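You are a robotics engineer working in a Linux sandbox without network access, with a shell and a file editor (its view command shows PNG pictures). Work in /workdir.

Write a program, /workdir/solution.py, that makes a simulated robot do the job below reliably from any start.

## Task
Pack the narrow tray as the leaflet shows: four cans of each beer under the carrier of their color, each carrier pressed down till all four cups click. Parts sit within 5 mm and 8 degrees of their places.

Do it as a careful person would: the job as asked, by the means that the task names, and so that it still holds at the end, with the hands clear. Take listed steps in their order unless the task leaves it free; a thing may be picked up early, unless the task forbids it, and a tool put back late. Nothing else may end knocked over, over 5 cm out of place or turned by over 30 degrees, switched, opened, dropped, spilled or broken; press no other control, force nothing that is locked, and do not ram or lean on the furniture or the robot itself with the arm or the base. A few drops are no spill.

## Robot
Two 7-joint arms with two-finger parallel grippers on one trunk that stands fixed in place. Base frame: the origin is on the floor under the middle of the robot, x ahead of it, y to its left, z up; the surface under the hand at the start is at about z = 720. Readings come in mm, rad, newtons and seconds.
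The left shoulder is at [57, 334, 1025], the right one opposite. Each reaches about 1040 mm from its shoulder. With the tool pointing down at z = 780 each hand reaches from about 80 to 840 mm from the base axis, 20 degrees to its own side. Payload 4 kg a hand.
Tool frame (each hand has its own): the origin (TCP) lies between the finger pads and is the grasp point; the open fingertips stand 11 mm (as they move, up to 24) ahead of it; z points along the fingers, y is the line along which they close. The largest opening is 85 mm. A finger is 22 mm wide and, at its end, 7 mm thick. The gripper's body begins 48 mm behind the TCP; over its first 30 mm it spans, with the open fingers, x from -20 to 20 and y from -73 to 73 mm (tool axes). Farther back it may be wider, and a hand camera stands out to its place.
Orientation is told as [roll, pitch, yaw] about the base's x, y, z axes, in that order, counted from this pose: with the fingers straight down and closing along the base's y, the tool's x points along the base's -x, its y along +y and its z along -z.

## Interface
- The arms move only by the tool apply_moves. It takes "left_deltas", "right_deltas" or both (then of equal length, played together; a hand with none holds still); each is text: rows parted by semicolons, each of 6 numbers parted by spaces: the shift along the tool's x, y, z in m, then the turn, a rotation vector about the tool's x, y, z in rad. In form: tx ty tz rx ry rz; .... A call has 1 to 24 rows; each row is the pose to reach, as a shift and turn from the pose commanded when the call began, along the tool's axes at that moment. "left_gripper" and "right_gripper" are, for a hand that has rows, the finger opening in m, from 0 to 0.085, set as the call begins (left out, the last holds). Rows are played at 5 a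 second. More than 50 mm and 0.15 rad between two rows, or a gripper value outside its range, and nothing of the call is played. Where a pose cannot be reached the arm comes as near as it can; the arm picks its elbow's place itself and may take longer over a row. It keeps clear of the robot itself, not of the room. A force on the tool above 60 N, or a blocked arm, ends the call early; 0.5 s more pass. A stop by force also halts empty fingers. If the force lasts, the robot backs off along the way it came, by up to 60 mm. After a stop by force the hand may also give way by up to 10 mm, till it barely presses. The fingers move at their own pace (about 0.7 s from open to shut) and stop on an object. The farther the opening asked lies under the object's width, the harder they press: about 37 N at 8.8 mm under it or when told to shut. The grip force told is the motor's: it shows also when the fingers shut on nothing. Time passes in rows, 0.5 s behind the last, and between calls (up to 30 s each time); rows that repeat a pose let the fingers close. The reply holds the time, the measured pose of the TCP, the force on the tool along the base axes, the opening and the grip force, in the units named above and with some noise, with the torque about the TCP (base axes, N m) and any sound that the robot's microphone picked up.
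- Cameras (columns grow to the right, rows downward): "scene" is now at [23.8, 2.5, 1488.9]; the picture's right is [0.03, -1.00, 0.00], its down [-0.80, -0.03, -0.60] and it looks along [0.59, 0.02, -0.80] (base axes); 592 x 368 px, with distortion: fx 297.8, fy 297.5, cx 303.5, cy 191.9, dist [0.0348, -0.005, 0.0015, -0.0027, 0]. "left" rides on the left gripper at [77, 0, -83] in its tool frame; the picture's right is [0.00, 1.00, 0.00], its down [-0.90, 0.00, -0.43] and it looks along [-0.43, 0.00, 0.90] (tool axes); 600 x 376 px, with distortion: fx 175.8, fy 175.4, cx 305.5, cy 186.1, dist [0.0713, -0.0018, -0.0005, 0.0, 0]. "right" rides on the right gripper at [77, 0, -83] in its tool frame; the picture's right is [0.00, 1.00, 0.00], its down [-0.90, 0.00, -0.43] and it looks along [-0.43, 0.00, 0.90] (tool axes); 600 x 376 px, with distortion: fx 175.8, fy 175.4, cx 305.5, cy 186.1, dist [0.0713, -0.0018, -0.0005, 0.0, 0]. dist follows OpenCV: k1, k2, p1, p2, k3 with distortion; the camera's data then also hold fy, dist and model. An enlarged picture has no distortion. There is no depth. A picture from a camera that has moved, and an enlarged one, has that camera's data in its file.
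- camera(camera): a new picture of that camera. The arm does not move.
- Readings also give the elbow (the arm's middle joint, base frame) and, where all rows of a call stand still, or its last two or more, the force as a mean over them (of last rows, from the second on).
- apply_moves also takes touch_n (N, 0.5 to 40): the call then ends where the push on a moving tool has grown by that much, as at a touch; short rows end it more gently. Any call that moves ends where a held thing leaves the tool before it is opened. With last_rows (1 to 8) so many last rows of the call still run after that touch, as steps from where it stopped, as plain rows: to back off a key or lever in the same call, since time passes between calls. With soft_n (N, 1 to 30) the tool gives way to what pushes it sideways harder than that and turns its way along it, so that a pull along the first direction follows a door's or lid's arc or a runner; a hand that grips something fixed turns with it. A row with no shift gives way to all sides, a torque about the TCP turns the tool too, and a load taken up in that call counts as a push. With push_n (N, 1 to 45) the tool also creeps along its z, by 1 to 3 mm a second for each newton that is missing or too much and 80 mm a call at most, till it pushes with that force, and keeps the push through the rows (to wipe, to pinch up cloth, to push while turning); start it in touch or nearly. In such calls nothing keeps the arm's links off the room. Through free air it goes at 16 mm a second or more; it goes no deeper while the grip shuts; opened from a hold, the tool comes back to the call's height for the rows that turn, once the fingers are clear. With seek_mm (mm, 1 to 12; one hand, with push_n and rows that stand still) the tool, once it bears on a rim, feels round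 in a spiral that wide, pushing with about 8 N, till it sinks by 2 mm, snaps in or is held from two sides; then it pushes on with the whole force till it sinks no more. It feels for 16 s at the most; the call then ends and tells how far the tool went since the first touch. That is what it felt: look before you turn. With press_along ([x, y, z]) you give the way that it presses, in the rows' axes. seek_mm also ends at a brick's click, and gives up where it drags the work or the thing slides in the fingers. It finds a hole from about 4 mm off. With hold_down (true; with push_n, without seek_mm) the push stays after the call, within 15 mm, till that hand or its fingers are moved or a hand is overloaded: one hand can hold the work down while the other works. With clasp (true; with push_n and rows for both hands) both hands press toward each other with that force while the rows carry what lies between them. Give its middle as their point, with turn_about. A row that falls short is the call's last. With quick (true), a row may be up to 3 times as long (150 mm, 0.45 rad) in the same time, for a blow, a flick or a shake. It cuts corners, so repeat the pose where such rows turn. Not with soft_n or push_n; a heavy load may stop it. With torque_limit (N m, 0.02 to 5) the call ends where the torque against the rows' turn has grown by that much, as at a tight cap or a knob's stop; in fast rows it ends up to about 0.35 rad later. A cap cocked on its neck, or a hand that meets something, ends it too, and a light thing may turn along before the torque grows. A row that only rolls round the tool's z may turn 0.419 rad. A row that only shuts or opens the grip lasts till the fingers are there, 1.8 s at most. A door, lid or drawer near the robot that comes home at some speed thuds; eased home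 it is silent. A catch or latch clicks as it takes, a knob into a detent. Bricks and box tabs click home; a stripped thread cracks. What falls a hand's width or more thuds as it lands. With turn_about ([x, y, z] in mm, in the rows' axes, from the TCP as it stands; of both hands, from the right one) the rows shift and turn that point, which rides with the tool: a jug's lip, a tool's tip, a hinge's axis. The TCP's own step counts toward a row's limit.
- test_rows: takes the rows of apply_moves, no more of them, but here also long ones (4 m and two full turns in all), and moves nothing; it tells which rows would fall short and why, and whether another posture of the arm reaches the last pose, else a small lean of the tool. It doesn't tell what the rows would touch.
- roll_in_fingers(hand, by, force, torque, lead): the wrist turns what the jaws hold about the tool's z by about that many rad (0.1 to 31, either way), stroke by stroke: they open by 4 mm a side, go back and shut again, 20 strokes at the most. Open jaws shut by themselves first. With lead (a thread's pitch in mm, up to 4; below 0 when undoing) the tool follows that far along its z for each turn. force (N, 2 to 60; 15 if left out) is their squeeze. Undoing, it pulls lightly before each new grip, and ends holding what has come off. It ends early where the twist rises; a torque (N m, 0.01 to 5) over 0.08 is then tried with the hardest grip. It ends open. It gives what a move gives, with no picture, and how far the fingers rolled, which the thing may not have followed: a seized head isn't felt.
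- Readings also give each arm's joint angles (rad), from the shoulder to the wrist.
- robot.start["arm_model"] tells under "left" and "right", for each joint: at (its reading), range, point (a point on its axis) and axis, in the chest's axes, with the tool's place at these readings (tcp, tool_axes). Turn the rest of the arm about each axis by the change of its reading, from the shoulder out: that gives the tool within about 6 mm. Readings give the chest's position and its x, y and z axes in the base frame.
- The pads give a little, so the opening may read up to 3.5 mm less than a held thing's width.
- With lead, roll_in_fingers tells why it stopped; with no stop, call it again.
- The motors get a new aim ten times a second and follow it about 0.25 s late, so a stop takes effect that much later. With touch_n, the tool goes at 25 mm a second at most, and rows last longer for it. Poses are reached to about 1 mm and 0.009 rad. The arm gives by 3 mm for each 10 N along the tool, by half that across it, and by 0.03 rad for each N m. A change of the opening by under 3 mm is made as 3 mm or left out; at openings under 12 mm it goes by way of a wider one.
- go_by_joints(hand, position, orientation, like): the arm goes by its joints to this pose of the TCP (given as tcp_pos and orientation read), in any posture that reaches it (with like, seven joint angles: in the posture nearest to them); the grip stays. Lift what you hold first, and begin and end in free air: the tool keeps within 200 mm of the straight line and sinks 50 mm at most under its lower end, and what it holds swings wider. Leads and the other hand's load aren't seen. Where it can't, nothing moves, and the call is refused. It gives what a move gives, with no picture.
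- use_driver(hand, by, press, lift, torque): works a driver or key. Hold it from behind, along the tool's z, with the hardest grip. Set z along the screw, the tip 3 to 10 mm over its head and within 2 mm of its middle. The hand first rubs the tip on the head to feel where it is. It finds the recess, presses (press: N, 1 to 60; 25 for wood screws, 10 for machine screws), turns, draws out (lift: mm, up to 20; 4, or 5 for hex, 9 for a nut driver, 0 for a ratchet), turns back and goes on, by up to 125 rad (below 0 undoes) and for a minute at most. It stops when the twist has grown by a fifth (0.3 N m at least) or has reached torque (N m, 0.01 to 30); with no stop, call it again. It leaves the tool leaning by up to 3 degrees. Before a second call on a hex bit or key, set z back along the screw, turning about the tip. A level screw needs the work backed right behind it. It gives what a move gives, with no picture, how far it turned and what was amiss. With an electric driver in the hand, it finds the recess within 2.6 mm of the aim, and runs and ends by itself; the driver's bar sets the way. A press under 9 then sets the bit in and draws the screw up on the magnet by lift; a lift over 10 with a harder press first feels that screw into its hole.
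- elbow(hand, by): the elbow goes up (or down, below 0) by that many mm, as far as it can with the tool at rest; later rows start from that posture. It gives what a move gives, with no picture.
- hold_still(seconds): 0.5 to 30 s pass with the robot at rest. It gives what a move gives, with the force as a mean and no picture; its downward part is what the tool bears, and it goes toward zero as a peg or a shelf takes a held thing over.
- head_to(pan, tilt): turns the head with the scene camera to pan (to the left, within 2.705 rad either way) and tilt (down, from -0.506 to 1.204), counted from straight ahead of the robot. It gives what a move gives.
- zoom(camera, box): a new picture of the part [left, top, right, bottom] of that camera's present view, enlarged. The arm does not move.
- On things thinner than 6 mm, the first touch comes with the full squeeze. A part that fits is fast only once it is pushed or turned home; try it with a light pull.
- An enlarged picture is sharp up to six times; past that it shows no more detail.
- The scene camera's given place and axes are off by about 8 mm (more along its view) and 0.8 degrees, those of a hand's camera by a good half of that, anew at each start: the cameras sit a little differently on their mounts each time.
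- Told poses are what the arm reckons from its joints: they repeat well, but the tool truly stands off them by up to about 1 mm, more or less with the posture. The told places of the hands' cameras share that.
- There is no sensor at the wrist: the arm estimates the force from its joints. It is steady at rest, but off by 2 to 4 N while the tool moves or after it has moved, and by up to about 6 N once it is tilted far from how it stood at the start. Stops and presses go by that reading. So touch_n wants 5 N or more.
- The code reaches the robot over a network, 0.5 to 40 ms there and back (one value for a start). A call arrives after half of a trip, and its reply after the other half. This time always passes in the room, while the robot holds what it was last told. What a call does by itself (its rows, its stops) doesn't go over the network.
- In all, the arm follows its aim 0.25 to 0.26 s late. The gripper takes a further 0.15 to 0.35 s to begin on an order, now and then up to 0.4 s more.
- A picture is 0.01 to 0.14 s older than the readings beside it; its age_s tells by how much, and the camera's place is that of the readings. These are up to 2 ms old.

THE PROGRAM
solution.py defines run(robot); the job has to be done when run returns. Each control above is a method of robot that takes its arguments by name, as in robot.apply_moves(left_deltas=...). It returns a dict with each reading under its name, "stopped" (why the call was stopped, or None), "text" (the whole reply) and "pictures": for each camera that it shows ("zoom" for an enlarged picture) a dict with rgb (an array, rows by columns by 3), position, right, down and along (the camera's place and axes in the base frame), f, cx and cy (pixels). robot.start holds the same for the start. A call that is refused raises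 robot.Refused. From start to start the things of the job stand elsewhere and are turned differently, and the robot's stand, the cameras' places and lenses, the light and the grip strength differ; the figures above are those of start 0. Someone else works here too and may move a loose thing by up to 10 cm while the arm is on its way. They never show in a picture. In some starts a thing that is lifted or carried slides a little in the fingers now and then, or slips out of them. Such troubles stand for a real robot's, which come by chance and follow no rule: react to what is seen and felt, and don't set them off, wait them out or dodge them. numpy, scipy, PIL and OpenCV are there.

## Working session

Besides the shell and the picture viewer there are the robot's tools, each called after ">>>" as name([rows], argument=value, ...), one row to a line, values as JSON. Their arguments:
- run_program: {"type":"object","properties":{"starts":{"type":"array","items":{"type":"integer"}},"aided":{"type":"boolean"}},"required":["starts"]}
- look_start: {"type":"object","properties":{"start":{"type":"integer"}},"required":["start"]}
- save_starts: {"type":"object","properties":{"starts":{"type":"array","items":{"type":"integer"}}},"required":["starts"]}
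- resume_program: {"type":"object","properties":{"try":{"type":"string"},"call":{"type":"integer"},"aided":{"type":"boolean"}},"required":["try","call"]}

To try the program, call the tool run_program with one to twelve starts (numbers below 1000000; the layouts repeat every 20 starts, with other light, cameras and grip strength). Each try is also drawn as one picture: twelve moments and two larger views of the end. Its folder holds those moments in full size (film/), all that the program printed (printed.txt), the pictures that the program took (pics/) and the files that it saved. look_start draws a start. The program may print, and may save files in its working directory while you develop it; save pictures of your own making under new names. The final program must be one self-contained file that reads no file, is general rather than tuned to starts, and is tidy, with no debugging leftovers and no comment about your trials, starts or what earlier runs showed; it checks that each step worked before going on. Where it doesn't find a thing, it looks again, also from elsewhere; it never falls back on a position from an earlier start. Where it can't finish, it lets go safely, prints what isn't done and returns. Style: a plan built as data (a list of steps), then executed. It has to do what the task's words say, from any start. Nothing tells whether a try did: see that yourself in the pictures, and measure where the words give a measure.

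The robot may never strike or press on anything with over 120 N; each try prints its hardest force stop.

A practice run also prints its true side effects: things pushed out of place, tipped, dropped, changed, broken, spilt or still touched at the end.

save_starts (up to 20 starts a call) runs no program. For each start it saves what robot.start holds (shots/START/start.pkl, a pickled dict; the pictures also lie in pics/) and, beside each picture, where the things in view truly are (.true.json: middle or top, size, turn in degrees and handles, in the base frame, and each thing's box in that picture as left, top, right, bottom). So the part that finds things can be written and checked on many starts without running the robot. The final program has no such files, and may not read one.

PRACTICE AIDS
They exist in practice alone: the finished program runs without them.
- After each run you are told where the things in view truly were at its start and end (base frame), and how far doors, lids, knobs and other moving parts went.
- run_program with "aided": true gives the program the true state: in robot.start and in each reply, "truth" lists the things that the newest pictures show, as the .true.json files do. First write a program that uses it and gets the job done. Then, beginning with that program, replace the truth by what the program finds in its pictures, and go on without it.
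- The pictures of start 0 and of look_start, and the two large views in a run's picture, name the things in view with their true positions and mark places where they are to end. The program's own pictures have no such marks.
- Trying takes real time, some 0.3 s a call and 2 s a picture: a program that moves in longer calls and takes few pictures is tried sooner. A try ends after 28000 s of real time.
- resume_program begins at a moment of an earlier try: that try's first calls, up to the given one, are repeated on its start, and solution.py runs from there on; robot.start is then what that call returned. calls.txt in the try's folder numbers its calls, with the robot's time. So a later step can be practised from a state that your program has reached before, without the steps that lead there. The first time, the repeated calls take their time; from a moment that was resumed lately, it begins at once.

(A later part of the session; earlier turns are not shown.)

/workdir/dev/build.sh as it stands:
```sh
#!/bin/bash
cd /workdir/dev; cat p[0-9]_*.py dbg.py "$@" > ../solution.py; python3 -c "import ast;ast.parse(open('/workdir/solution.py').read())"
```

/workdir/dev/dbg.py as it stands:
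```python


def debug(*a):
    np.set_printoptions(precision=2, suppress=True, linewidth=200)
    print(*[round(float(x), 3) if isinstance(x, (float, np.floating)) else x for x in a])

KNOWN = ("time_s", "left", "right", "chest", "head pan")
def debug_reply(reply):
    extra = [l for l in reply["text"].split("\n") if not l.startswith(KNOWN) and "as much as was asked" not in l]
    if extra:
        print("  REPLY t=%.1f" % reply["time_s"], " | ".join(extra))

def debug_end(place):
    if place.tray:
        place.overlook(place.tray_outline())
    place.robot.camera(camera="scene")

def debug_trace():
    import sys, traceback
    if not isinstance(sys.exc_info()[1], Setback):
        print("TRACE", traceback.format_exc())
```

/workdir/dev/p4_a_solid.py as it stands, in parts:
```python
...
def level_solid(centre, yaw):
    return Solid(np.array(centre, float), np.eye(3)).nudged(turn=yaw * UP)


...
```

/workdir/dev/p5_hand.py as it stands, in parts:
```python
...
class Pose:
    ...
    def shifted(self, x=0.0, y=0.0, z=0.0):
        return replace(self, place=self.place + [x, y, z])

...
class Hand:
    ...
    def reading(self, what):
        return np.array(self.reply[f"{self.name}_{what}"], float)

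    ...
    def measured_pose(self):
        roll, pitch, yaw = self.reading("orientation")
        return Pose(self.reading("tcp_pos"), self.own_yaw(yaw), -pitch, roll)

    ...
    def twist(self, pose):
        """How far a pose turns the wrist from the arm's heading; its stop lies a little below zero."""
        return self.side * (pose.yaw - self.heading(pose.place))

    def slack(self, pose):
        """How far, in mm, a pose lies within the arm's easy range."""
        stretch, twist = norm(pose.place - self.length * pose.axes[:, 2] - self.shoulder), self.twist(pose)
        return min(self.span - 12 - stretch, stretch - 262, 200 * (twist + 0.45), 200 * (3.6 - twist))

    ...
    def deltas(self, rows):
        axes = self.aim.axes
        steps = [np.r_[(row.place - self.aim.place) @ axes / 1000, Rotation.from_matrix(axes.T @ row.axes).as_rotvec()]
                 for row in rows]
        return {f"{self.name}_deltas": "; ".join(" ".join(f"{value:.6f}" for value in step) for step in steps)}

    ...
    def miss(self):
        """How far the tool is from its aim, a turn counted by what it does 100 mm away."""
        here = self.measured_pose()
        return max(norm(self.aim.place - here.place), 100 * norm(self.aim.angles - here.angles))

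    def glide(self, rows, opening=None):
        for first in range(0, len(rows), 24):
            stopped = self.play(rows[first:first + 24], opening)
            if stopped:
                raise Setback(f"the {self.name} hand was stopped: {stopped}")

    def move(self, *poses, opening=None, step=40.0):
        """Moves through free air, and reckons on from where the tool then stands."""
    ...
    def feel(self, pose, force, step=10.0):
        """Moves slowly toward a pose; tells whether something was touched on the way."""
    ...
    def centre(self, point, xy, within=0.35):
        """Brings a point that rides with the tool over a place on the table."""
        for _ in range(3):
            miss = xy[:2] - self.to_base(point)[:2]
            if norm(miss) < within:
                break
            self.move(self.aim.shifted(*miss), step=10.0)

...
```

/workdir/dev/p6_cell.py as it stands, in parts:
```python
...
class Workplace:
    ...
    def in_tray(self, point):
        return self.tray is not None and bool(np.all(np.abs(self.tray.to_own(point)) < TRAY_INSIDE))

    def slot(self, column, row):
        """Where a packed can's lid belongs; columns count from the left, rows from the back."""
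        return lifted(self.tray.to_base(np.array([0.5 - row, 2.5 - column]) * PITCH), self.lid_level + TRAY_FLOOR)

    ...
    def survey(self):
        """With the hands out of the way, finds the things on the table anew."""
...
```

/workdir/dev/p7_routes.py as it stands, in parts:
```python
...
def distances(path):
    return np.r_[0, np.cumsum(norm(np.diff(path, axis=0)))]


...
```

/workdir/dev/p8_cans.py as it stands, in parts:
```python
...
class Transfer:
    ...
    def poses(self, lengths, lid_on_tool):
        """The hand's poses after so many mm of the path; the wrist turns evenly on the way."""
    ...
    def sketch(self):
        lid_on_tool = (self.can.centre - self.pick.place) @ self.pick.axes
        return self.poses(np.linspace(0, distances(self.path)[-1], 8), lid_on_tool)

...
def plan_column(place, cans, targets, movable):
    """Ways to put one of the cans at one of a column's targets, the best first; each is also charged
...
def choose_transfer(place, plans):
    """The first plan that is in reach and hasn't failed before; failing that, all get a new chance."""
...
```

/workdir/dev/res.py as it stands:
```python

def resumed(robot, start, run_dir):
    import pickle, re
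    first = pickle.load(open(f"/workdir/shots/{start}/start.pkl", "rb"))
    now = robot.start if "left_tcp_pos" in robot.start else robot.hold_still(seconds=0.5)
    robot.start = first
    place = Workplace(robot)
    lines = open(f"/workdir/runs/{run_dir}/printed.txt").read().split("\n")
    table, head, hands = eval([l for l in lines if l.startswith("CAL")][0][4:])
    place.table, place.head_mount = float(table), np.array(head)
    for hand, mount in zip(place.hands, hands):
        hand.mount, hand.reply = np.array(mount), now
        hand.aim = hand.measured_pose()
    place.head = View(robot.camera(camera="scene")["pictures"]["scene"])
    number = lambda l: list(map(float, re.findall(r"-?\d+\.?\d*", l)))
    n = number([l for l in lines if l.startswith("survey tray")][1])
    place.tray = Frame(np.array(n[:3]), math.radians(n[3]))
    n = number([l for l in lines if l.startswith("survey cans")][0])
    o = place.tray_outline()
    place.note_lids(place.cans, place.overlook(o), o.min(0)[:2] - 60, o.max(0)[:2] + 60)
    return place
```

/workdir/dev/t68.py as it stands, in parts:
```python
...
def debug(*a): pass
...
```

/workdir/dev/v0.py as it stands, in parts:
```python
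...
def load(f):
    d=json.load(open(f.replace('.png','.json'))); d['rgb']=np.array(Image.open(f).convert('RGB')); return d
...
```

```bash
cd /workdir; python3 -c "
import pickle
s=pickle.load(open('shots/14/start.pkl','rb'))
import pprint
pprint.pprint(s['arm_model'])
"; grep -h "^swing" runs/05[5-7]_*/printed.txt | wc -l;  grep -H "^swing" runs/057_*/printed.txt | cut -c1-200
```

```text
{'left': {'at': [0.06789,
                 0.54995,
                 -0.50894,
                 1.39103,
                 0.26983,
                 1.26868,
                 2.54783],
          'axis': [[0.0, 0.0, -1.0],
                   [0.0678, 0.9977, 0.0],
                   [0.5214, -0.0355, 0.8526],
                   [0.4738, 0.843, -0.2547],
                   [0.7915, -0.5344, -0.2966],
                   [0.5596, 0.8288, -0.0001],
                   [0.0008, -0.0006, -1.0]],
          'point': [[60.0, 330.0, -128.4],
                    [60.4, 335.4, 0.0],
                    [170.5, 334.3, 179.4],
                    [277.2, 321.4, 360.3],
                    [439.1, 204.7, 300.1],
                    [522.9, 147.9, 268.7],
                    [522.9, 147.7, 101.3]],
          'range': [[-3.05433, 3.05433],
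                    [-2.19911, 2.19911],
                    [-3.05433, 3.05433],
                    [0.03491, 2.53073],
                    [-3.05433, 3.05433],
                    [-2.04204, 2.04204],
                    [-3.05433, 3.05433]],
          'slides': [False, False, False, False, False, False, False],
          'tcp': [523.0, 147.6, -40.8],
          'tool_axes': [[-1.0, 0.0002, -0.0008],
                        [0.0002, 1.0, -0.0006],
                        [0.0008, -0.0006, -1.0]]},
 'right': {'at': [-0.48241,
                  0.76428,
                  -1.1013,
                  1.40132,
                  0.67946,
                  1.38282,
                  2.51624],
           'axis': [[0.0, 0.0, 1.0],
                    [0.4639, 0.8859, 0.0],
                    [-0.613, 0.3211, -0.7219],
                    [-0.3604, 0.6995, 0.6171],
                    [-0.7964, -0.5752, 0.1868],
                    [-0.5855, 0.8107, -0.0003],
                    [-0.0001, 0.0003, 1.0]],
           'point': [[60.0, -330.0, -128.4],
                     [57.5, -334.8, 0.0],
                     [183.5, -408.0, 151.9],
                     [310.2, -471.0, 307.7],
                     [473.9, -346.7, 272.7],
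                     [558.2, -285.6, 252.9],
                     [558.1, -285.5, 85.4]],
           'range': [[-3.05433, 3.05433],
                     [-2.19911, 2.19911],
                     [-3.05433, 3.05433],
                     [0.03491, 2.53073],
                     [-3.05433, 3.05433],
                     [-2.04204, 2.04204],
                     [-3.05433, 3.05433]],
           'slides': [False, False, False, False, False, False, False],
           'tcp': [558.1, -285.6, -56.6],
           'tool_axes': [[-1.0, -0.0002, -0.0001],
                         [-0.0002, 1.0, -0.0003],
                         [0.0001, -0.0003, -1.0]]}}
21
runs/057_start28/printed.txt:swing left [ 508.9  330.9 1046.4] [-2.42 -0.71 -1.66  1.41 -0.71  1.63  1.22]
runs/057_start28/printed.txt:swing right [ 474.3 -304.5 1046. ] [-2.31 -0.53 -1.82  1.52 -0.51  1.48  1.1 ]
runs/057_start29/printed.txt:swing left [ 459.4  386.  1046.5] [-2.43 -0.65 -1.57  1.56 -0.65  1.58  1.26]
runs/057_start29/printed.txt:swing right [ 468.6 -264.2 1044.8] [-2.24 -0.48 -1.91  1.53 -0.46  1.45  1.05]
runs/057_start31/printed.txt:swing left [ 400.   499.6 1099.8] [ 0.28  0.2   0.94  1.53 -0.16  1.49 -2.69]
runs/057_start31/printed.txt:swing left [ 512.4  397.  1046.4] [-2.58 -0.79 -1.55  1.38 -0.8   1.71  1.28]
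runs/057_start31/printed.txt:swing right [ 510.9 -268.  1045.6] [-2.3  -0.72 -1.67  1.39 -0.72  1.64  1.23]
runs/057_start32/printed.txt:swing left [ 523.   316.9 1047.2] [-2.42 -0.75 -1.64  1.36 -0.76  1.68  1.24]
runs/057_start32/printed.txt:swing right [ 502.  -356.5 1045.4] [-2.46 -0.7  -1.64  1.44 -0.7   1.62  1.23]
runs/057_start33/printed.txt:swing left [ 475.1  349.1 1047.6] [-2.4  -0.56 -1.76  1.52 -0.56  1.52  1.15]
runs/057_start33/printed.txt:swing right [ 477.2 -295.1 1045.8] [-2.29 -0.55 -1.8   1.51 -0.54  1.5   1.12]
runs/057_start34/printed.txt:swing left [ 466.   198.1 1047.6] [-2.08 -0.56 -1.81  1.49 -0.54  1.51  1.12]
runs/057_start34/printed.txt:swing right [ 481.8 -424.7 1045. ] [-2.6  -0.87 -1.38  1.47 -0.87  1.78  1.41]
runs/057_start35/printed.txt:swing left [ 399.9  500.  1099.3] [ 0.43  0.25  1.18  1.54 -0.24  1.5  -2.59]
runs/057_start35/printed.txt:swing left [ 479.7  449.9 1046.7] [-2.66 -0.87 -1.39  1.45 -0.86  1.78  1.4 ]
runs/057_start35/printed.txt:swing right [ 489.2 -209.6 1044.7] [-2.18 -0.59 -1.86  1.43 -0.57  1.53  1.12]
runs/057_start36/printed.txt:swing left [ 498.8  300.9 1047.7] [-2.34 -0.63 -1.75  1.44 -0.62  1.57  1.17]
runs/057_start36/printed.txt:swing right [ 525.7 -350.5 1045.1] [-2.5  -0.8  -1.58  1.35 -0.81  1.71  1.27]
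runs/057_start38/printed.txt:swing left [ 472.5  345.1 1046.4] [-2.38 -0.56 -1.75  1.53 -0.55  1.51  1.15]
runs/057_start38/printed.txt:swing right [ 445.5 -317.8 1045.3] [-2.24 -0.47 -1.75  1.62 -0.47  1.45  1.1 ]
```

>>> save_starts(starts=[34])

```text
shots/34: start.pkl, 
```

```bash
cd /workdir; grep -E "LEAFLET|^CAL" runs/057_start34/printed.txt | cut -c1-200; grep -n -B6 -A8 "^short" runs/049_start10/printed.txt | cut -c1-220 | head -60
```

```text
CAL (np.float64(719.4495714436074), [-4.784183660217926, 1.4831462465149627, -1.0317175231113782, 0.0037881713326346246, -0.005559384554142167, -0.0032387430264825563], [[1.4570895043858905, 0.0220395
LEAFLET [ 654.85 -168.4   722.45] -2.73 0.769 ['orange', 'blue', 'white']
```

```bash
cd /workdir; cat runs/049_start10/printed.txt | cut -c1-220 | head -30; cat > dev/e21.py <<'E'

def run(robot):
    place = resumed(robot, 34, "057_start34")
    place.calibrated = True
    place.beers = ["orange", "blue", "white"]
    place.leaflet = level_solid([654.85, -168.4, 722.45], math.radians(-2.73))
    place.survey()
    debug([h.reading("joint angles") for h in place.hands])
    cans = sorted((c for c in place.cans if c.colour == "white"), key=lambda c: -c.centre[1])[:2]
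    plan = choose_transfer(place, plan_column(place, cans, [place.slot(4, 0), place.slot(4, 1)], [c for c in place.cans if not place.in_tray(c.centre)]))
    hand = plan.hand
    def text(*poses, step=500, turn=1.2):
        rows = hand.rows(poses, step, turn)
        return len(rows), robot.test_rows(**hand.deltas(rows))["text"].split("\n")[-3:]
    debug(text(plan.pick.shifted(z=75), plan.pick, *plan.sketch(), plan.drop))
    debug("twists", [hand.twist(p) for p in plan.sketch()], [hand.slack(p) for p in plan.sketch()])
    hand.move(plan.pick.shifted(z=75), opening=85)
    debug("hover", hand.reading("joint angles"))
    debug(text(plan.pick, *plan.sketch(), plan.drop))
    hand.move(plan.pick.shifted(z=40))
    hand.feel(plan.pick, 8.0)
    debug("pick", hand.reading("joint angles"))
    debug(text(*plan.sketch(), plan.drop))
    lid = (plan.can.centre - plan.pick.place) @ plan.pick.axes
    hand.move(plan.pick.shifted(z=73), step=26)
    for pose in plan.poses(np.linspace(0, distances(plan.path)[-1], 12), lid)[1:]:
        hand.glide(hand.rows([pose], 12, 0.13))
        debug(pose.place, pose.yaw, hand.twist(pose), hand.miss(), hand.reading("joint angles"))
E
cd dev; ./build.sh res.py e21.py
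```

```text
Setback while trying to stand two cans of their beer in column 2 of the tray: the right hand was stopped: stopped in row 6 (right hand): the held thing left the tool; the commanded pose is now the measured one
Setback while trying to stand two cans of their beer in column 2 of the tray: the right hand fell short of its aim
Setback while trying to stand two cans of their beer in column 5 of the tray: the left hand was stopped: stopped in row 6 (left hand): the held thing left the tool; the commanded pose is now the measured one
The tray is packed and all twelve cups have clicked.
```

>>> resume_program(try="057_start34", call=303)

```text
start 34: the program ran to its end; ended at 399 s after 27 calls; force stops 0; side effects: none; picture: runs/059_start34/film.png
truly, at the start (base frame, mm): 
truly, at the end (base frame, mm): 
 ] -0.7[-0.4  1.1] -0.8[ 0.8 -0.2] -0.9[0.3 0.5] -0.7[-0.2 -0.8]
survey cans 12 w[ 465. -372.] w[521. 188.] w[282. 310.] w[ 576. -490.]
survey carriers w 0.14 [304.9  75.5 751.5] yaw -0.0 lean 0.2 0.85 b -0.57 [ 305.4 -254.   751.1] yaw 0.3 lean 0.8 0.83 o 1.23 [307.2 -89.8 746.1] yaw 0.0 lean 0.8 0.73
[array([-1.38,  0.53, -1.51,  1.48,  0.53,  1.61,  2.85]), array([-1.36,  0.63, -1.65,  1.48,  0.64,  1.69,  2.73])]
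plan left white [281.53 309.68] [ 446.96 -190.26] cost 10.0 yaws 105 -60 tilt 14 rise 73 [-0.45  1.69 18.  ] t 365.4
(12, ['every row is in reach'])
twists [np.float64(1.9559086240031487), np.float64(1.6597052515838153), np.float64(1.3645186409075047), np.float64(1.0698327521122148), np.float64(0.7753659787548796), np.float64(0.48074280075916687), np.float64(0.18617993990335147), np.float64(-0.10835848978409135)] [np.float64(69.95107207008346), np.float64(160.4909788589369), np.float64(206.70713066121607), np.float64(142.3854577212884), np.float64(128.63003810142686), np.float64(78.60860739975976), np.float64(31.248868660945163), np.float64(68.32830204318174)]
hover [-1.91 -0.14 -2.11  2.23  0.13  0.96  1.03]
(10, ['left hand would fall short: row 9, 10 (row 9: joint 3, 7 at its end (1 is at the shoulder); short by 86.0 mm and 0.332 rad; another posture of the arm reaches the last pose)'])
pick [-2.13 -0.36 -2.23  2.36 -0.09  0.65  1.25]
(9, ['left hand would fall short: row 8, 9 (row 8: joint 3, 7 at its end (1 is at the shoulder); short by 86.0 mm and 0.332 rad; another posture of the arm reaches the last pose)'])
[366.4  307.94 931.15] 1.679 1.767 0.789 [-2.15 -0.34 -2.19  2.04 -0.04  0.95  1.43]
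[450.8  307.93 931.15] 1.51 1.579 0.517 [-2.35 -0.47 -2.3   1.83 -0.12  0.97  1.69]
[529.98 284.22 931.15] 1.283 1.391 0.687 [-2.47 -0.57 -2.42  1.62 -0.15  1.01  1.89]
[598.14 237.75 931.15] 1.024 1.204 1.06 [-2.54 -0.67 -2.54  1.41 -0.15  1.05  2.06]
[615.2  157.23 931.15] 0.706 1.016 0.9 [-2.46 -0.71 -2.58  1.31 -0.17  1.06  2.25]
[599.91  75.49 931.15] 0.38 0.829 0.376 [-2.37 -0.71 -2.62  1.3  -0.19  1.03  2.45]
[597.85  -8.5  931.15] 0.072 0.641 1.029 [-2.33 -0.77 -2.7   1.17 -0.19  1.06  2.63]
[594.82 -92.33 931.15] -0.222 0.454 0.626 [-2.32 -0.85 -2.8   0.98 -0.17  1.12  2.8 ]
[ 585.93 -175.27  931.15] -0.505 0.266 1.166 [-2.29 -0.98 -2.83  0.71 -0.21  1.25  2.98]
[ 517.69 -212.34  931.15] -0.797 0.079 16.495 [-2.29 -0.9  -3.06  0.84 -0.04  1.15  3.06]
[ 447.09 -191.75  931.15] -1.047 -0.108 74.46 [-2.26 -0.88 -3.05  0.9  -0.04  1.13  3.06]
```

```bash
cd /workdir; cat > dev/e22.py <<'E'

def run(robot):
    place = resumed(robot, 34, "057_start34")
    hand = place.hands[0]
    def show(what):
        debug(what, hand.reading("tcp_pos"), hand.reading("orientation"), hand.reading("joint angles"))
    show("start")
    print(robot.test_rows(left_deltas="0 0 0 0 0 0")["text"])
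    hand.reply = robot.apply_moves(left_deltas="0 0 0 0 0 0; 0 0 0 0 0 0; 0 0 0 0 0 0")
    print(hand.reply["text"])
    show("still")
    print(robot.test_rows(left_deltas="0 0 0 0 0 0")["text"])
    hand.reply = robot.hold_still(seconds=1)
    show("hold")
    print(robot.test_rows(left_deltas="0 0 0 0 0 0")["text"])
    hand.reply = robot.apply_moves(left_deltas="0 0 -0.02 0 0 0; 0 0 -0.02 0 0 0; 0 0 -0.02 0 0 0")
    show("up")
    print(robot.test_rows(left_deltas="0 0 0 0 0 0")["text"])
    hand.reply = robot.elbow(hand="left", by=0)
    print(hand.reply["text"])
    print(robot.test_rows(left_deltas="0 0 0 0 0 0")["text"])
E
cd dev; ./build.sh res.py e22.py
```

```text
(no output)
```

>>> resume_program(try="057_start34", call=318)

```text
start 34: the program ran to its end; ended at 399 s after 11 calls; force stops 0; side effects: case wheat is still touched; picture: runs/060_start34/film.png
truly, at the start (base frame, mm): 
truly, at the end (base frame, mm): 
start [ 511.4 -217.6  932.3] [ 0.01 -0.25 -0.76] [-2.24 -0.88 -3.04  0.88 -0.04  1.13  3.06]
every row is in reach
time_s: 395.6
left_tcp_pos: [511.7, -217.4, 932.3]
left_orientation: [0.015, -0.251, -0.761]
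left_contact_force: [1.4, -0.7, -4.7]
left_mean force: [1.45, -0.7, -4.7]
left_ft_torque: [-0.04, 0.3, -0.11]
left_grip_width: 65.2
left_grasp_force: 35.3
left_joint angles: [-2.241, -0.883, -3.044, 0.878, -0.042, 1.133, 3.065]
left_elbow: [248.1, 63.9, 1290.9]
right_tcp_pos: [400.7, -500.3, 1099.0]
right_orientation: [-0.002, 0.001, -0.199]
right_contact_force: [1.2, 0.6, 0.2]
right_mean force: [1.18, 0.56, 0.19]
right_ft_torque: [-0.01, 0.18, -0.09]
right_grip_width: 73.1
right_grasp_force: 0.0
right_joint angles: [-1.367, 0.632, -1.646, 1.482, 0.637, 1.689, 2.731]
right_elbow: [96.9, -571.1, 1367.9]
left joints allow a turn about the tool's z of: [0.0, -6.283]
chest position: [0.0, -0.1, 1024.7]
chest axes: [[1.0, 0.0, -0.0001], [0.0, 1.0, 0.0], [0.0001, 0.0, 1.0]]
head pan, tilt: [0.002, 0.958]
still [ 511.7 -217.4  932.3] [ 0.01 -0.25 -0.76] [-2.24 -0.88 -3.04  0.88 -0.04  1.13  3.06]
every row is in reach
hold [ 511.7 -217.4  932.3] [ 0.01 -0.25 -0.76] [-2.24 -0.88 -3.04  0.88 -0.04  1.13  3.06]
every row is in reach
up [ 508.2 -214.   952.2] [ 0.01 -0.25 -0.76] [-2.24 -0.86 -3.04  0.87 -0.04  1.17  3.07]
every row is in reach
time_s: 399.1
left_tcp_pos: [508.2, -213.9, 951.9]
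left_orientation: [0.015, -0.251, -0.761]
left_contact_force: [1.4, 1.0, -5.7]
left_ft_torque: [-0.4, 0.35, -0.11]
left_grip_width: 65.2
left_grasp_force: 34.7
left_joint angles: [-2.236, -0.859, -3.037, 0.866, -0.045, 1.169, 3.067]
left_elbow: [243.1, 68.2, 1299.3]
right_tcp_pos: [400.7, -500.3, 1099.0]
right_orientation: [-0.002, 0.001, -0.199]
right_contact_force: [1.6, 1.1, -0.1]
right_ft_torque: [-0.08, 0.24, -0.11]
right_grip_width: 73.1
right_grasp_force: 0.1
right_joint angles: [-1.367, 0.632, -1.646, 1.482, 0.637, 1.689, 2.731]
right_elbow: [96.9, -571.1, 1367.9]
chest position: [0.0, -0.1, 1024.7]
chest axes: [[1.0, 0.0, -0.0001], [0.0, 1.0, 0.0], [0.0001, 0.0, 1.0]]
head pan, tilt: [0.002, 0.958]
every row is in reach
```

```bash
cd /workdir; cat $(ls -d runs/*start34 | tail -1)/printed.txt | grep -v "^right\|^chest\|^head" | cut -c1-260
```

```text
start [ 511.4 -217.6  932.3] [ 0.01 -0.25 -0.76] [-2.24 -0.88 -3.04  0.88 -0.04  1.13  3.06]
every row is in reach
time_s: 395.6
left_tcp_pos: [511.7, -217.4, 932.3]
left_orientation: [0.015, -0.251, -0.761]
left_contact_force: [1.4, -0.7, -4.7]
left_mean force: [1.45, -0.7, -4.7]
left_ft_torque: [-0.04, 0.3, -0.11]
left_grip_width: 65.2
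left_grasp_force: 35.3
left_joint angles: [-2.241, -0.883, -3.044, 0.878, -0.042, 1.133, 3.065]
left_elbow: [248.1, 63.9, 1290.9]
left joints allow a turn about the tool's z of: [0.0, -6.283]
still [ 511.7 -217.4  932.3] [ 0.01 -0.25 -0.76] [-2.24 -0.88 -3.04  0.88 -0.04  1.13  3.06]
every row is in reach
hold [ 511.7 -217.4  932.3] [ 0.01 -0.25 -0.76] [-2.24 -0.88 -3.04  0.88 -0.04  1.13  3.06]
every row is in reach
up [ 508.2 -214.   952.2] [ 0.01 -0.25 -0.76] [-2.24 -0.86 -3.04  0.87 -0.04  1.17  3.07]
every row is in reach
time_s: 399.1
left_tcp_pos: [508.2, -213.9, 951.9]
left_orientation: [0.015, -0.251, -0.761]
left_contact_force: [1.4, 1.0, -5.7]
left_ft_torque: [-0.4, 0.35, -0.11]
left_grip_width: 65.2
left_grasp_force: 34.7
left_joint angles: [-2.236, -0.859, -3.037, 0.866, -0.045, 1.169, 3.067]
left_elbow: [243.1, 68.2, 1299.3]
every row is in reach
```

```bash
cd /workdir; cat > dev/e22.py <<'E'

def run(robot):
    place = resumed(robot, 34, "057_start34")
    hand = place.hands[0]
    def show(what):
        debug(what, hand.aim.place, hand.aim.angles, "|", hand.reading("tcp_pos"), hand.measured_pose().angles, hand.reading("joint angles"))
    show("start")
    for k in range(6):
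        pose = replace(hand.aim.shifted(25 if k < 3 else 0, 50, 10), yaw=hand.aim.yaw + 0.2)
        hand.glide(hand.rows([pose], 12, 0.13) + [pose])
        show(k)
E
cd dev; ./build.sh res.py e22.py
```

```text
(no output)
```

>>> resume_program(try="057_start34", call=318)

```text
start 34: the program ran to its end; ended at 405 s after 8 calls; force stops 0; side effects: case wheat is still touched; picture: runs/061_start34/film.png
truly, at the start (base frame, mm): 
truly, at the end (base frame, mm): 
start [ 511.4 -217.6  932.3] [-0.76  0.25  0.01] | [ 511.4 -217.6  932.3] [-0.76  0.25  0.01] [-2.24 -0.88 -3.04  0.88 -0.04  1.13  3.06]
0 [ 536.4 -167.6  942.3] [-0.56  0.25  0.01] | [ 536.  -169.   944.6] [-0.56  0.26  0.01] [-2.22 -0.83 -2.87  0.97 -0.16  1.11  3.  ]
1 [ 561.4 -117.6  952.3] [-0.36  0.25  0.01] | [ 561.7 -117.2  953.6] [-0.37  0.26  0.02] [-2.24 -0.8  -2.79  1.01 -0.17  1.13  2.89]
2 [586.4 -67.6 962.3] [-0.16  0.25  0.01] | [586.9 -67.  962.7] [-0.16  0.25  0.02] [-2.28 -0.78 -2.71  1.03 -0.19  1.16  2.78]
3 [586.4 -17.6 972.3] [0.04 0.25 0.01] | [586.9 -17.5 973.1] [0.04 0.25 0.02] [-2.29 -0.73 -2.66  1.11 -0.18  1.16  2.64]
4 [586.4  32.4 982.3] [0.24 0.25 0.01] | [587.1  32.9 983.9] [0.23 0.25 0.02] [-2.3  -0.69 -2.6   1.17 -0.17  1.18  2.52]
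5 [586.4  82.4 992.3] [0.44 0.25 0.01] | [587.   82.2 993. ] [0.44 0.26 0.02] [-2.3  -0.66 -2.52  1.22 -0.18  1.19  2.4 ]
```

>>> resume_program(try="057_start34", call=323)

```text
start 34: the program ran to its end; ended at 410 s after 8 calls; force stops 0; side effects: case wheat is still touched; picture: runs/062_start34/film.png
truly, at the start (base frame, mm): 
truly, at the end (base frame, mm): 
start [ 501.3 -215.9  932. ] [-0.78  0.25  0.03] | [ 501.3 -215.9  932. ] [-0.78  0.25  0.03] [-2.22 -0.86 -3.04  0.92 -0.04  1.11  3.07]
0 [ 526.3 -165.9  942. ] [-0.58  0.25  0.03] | [ 526.9 -167.9  944.8] [-0.58  0.26  0.02] [-2.21 -0.81 -2.87  1.   -0.14  1.1   3.  ]
1 [ 551.3 -115.9  952. ] [-0.38  0.25  0.03] | [ 551.2 -115.4  953. ] [-0.38  0.25  0.03] [-2.23 -0.78 -2.79  1.05 -0.16  1.11  2.89]
2 [576.3 -65.9 962. ] [-0.18  0.25  0.03] | [577.  -65.4 962.6] [-0.18  0.25  0.03] [-2.26 -0.76 -2.71  1.07 -0.18  1.14  2.78]
3 [576.3 -15.9 972. ] [0.02 0.25 0.03] | [576.5 -15.9 972.7] [0.02 0.25 0.03] [-2.26 -0.71 -2.65  1.15 -0.17  1.14  2.65]
4 [576.3  34.1 982. ] [0.22 0.25 0.03] | [576.7  34.6 982.5] [0.21 0.25 0.03] [-2.28 -0.67 -2.61  1.21 -0.16  1.16  2.52]
5 [576.3  84.1 992. ] [0.42 0.25 0.03] | [576.6  83.7 992.5] [0.42 0.26 0.03] [-2.29 -0.64 -2.52  1.26 -0.17  1.18  2.41]
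```

```bash
cd /workdir; cat > solution.py <<'E'
def run(robot):
    s = robot.start
    print([l for l in s["text"].split("\n") if not l.startswith(("right", "chest", "head"))])
E
```

```text
(no output)
```

>>> resume_program(try="057_start34", call=317)

```text
start 34: the program ran to its end; ended at 393 s after 0 calls; force stops 0; side effects: case wheat is still touched; picture: runs/063_start34/film.png
truly, at the start (base frame, mm): 
truly, at the end (base frame, mm): 
['time_s: 393.2', 'left_tcp_pos: [526.2, -213.0, 932.3]', 'left_orientation: [0.001, -0.248, -0.737]', 'left_contact_force: [1.3, 0.8, -5.5]', 'left_ft_torque: [-0.32, 0.08, -0.2]', 'left_grip_width: 65.2', 'left_grasp_force: 35.2', 'left_joint angles: [-2.271, -0.902, -3.054, 0.836, -0.049, 1.159, 3.067]', 'left_elbow: [259.1, 65.9, 1284.9]', 'left hand out of reach, approached as far as the arm can: row 21 (row 21: joint 3, 7 at its end (1 is at the shoulder); short by 11.0 mm and 0.07 rad)', "left joints allow a turn about the tool's z of: [0.0, -6.283]"]
```

>>> resume_program(try="057_start34", call=324)

```text
start 34: the program ran to its end; ended at 400 s after 0 calls; force stops 0; side effects: case wheat is still touched; picture: runs/064_start34/film.png
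truly, at the start (base frame, mm): 
truly, at the end (base frame, mm): 
['time_s: 399.9', 'left_tcp_pos: [501.4, -216.0, 930.2]', 'left_orientation: [0.028, -0.25, -0.78]', 'left_contact_force: [1.4, 0.6, -5.7]', 'left_ft_torque: [-0.41, 0.3, -0.04]', 'left_grip_width: 65.2', 'left_grasp_force: 35.2', 'left_joint angles: [-2.22, -0.864, -3.035, 0.923, -0.035, 1.108, 3.068]', 'left_elbow: [240.1, 63.9, 1296.9]', 'left hand out of reach, approached as far as the arm can: row 2 (row 2: joint 3, 7 at its end (1 is at the shoulder); short by 4.0 mm and 0.07 rad)', "left joints allow a turn about the tool's z of: [0.0, -6.283]"]
```

>>> resume_program(try="057_start34", call=325)

```text
start 34: the program ran to its end; ended at 405 s after 0 calls; force stops 0; side effects: case wheat is still touched; picture: runs/065_start34/film.png
truly, at the start (base frame, mm): 
truly, at the end (base frame, mm): 
['time_s: 405.4', 'left_tcp_pos: [678.4, -2.9, 938.7]', 'left_orientation: [0.005, -0.274, 0.339]', 'left_contact_force: [1.4, 0.7, -6.6]', 'left_ft_torque: [-0.19, -0.04, 0.01]', 'left_grip_width: 65.2', 'left_grasp_force: 35.2', 'left_joint angles: [-2.405, -0.974, -2.562, 0.747, -0.288, 1.307, 2.419]', 'left_elbow: [308.1, 81.9, 1257.9]', "left joints allow a turn about the tool's z of: [0.698, -5.585]"]
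```

>>> resume_program(try="057_start34", call=326)

```text
start 34: the program ran to its end; ended at 410 s after 0 calls; force stops 0; side effects: case wheat is still touched; picture: runs/066_start34/film.png
truly, at the start (base frame, mm): 
truly, at the end (base frame, mm): narrow can tray middle [480.0, -90.0, 750.0], turned -90.0 degrees; orange can carrier middle [305.0, -90.0, 751.0], turned -90.0 degrees; blue can carrier middle [305.0, -255.0, 751.0], turned -90.0 degrees; white can carrier middle [305.0, 75.0, 751.0], turned -90.0 degrees; amber ale can middle [447.0, 78.0, 802.0], turned -19.0 degrees; amber ale can middle [515.0, 78.0, 802.0], turned -150.0 degrees; amber ale can middle [447.0, 10.0, 802.0], turned 48.0 degrees; amber ale can middle [513.0, 12.0, 802.0], turned -48.0 degrees; pale ale can middle [513.0, -57.0, 802.0], turned 6.0 degrees; pale ale can middle [445.0, -55.0, 802.0], turned -73.0 degrees; pale ale can middle [513.0, -123.0, 802.0], turned 128.0 degrees; pale ale can middle [446.0, -124.0, 802.0], turned -24.0 degrees; wheat beer can middle [413.0, 214.0, 753.0], turned -103.0 degrees; wheat beer can middle [548.0, 217.0, 880.0], turned 134.0 degrees; wheat beer can middle [463.0, -372.0, 798.0], turned -90.0 degrees; wheat beer can middle [575.0, -489.0, 798.0], turned 94.0 degrees
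['time_s: 410.3', 'left_tcp_pos: [546.5, 215.2, 938.7]', 'left_orientation: [-0.006, -0.272, 0.909]', 'left_contact_force: [1.2, -0.6, -6.1]', 'left_mean force: [0.98, -0.49, -6.16]', 'left_ft_torque: [-0.06, 0.05, 0.03]', 'left_grip_width: 65.2', 'left_grasp_force: 34.4', 'left_joint angles: [-2.272, -0.618, -2.29, 1.592, -0.262, 0.981, 2.213]', 'left_elbow: [207.0, 131.0, 1365.1]', "left joints allow a turn about the tool's z of: [1.222, -5.934]", 'heard: thud']
```

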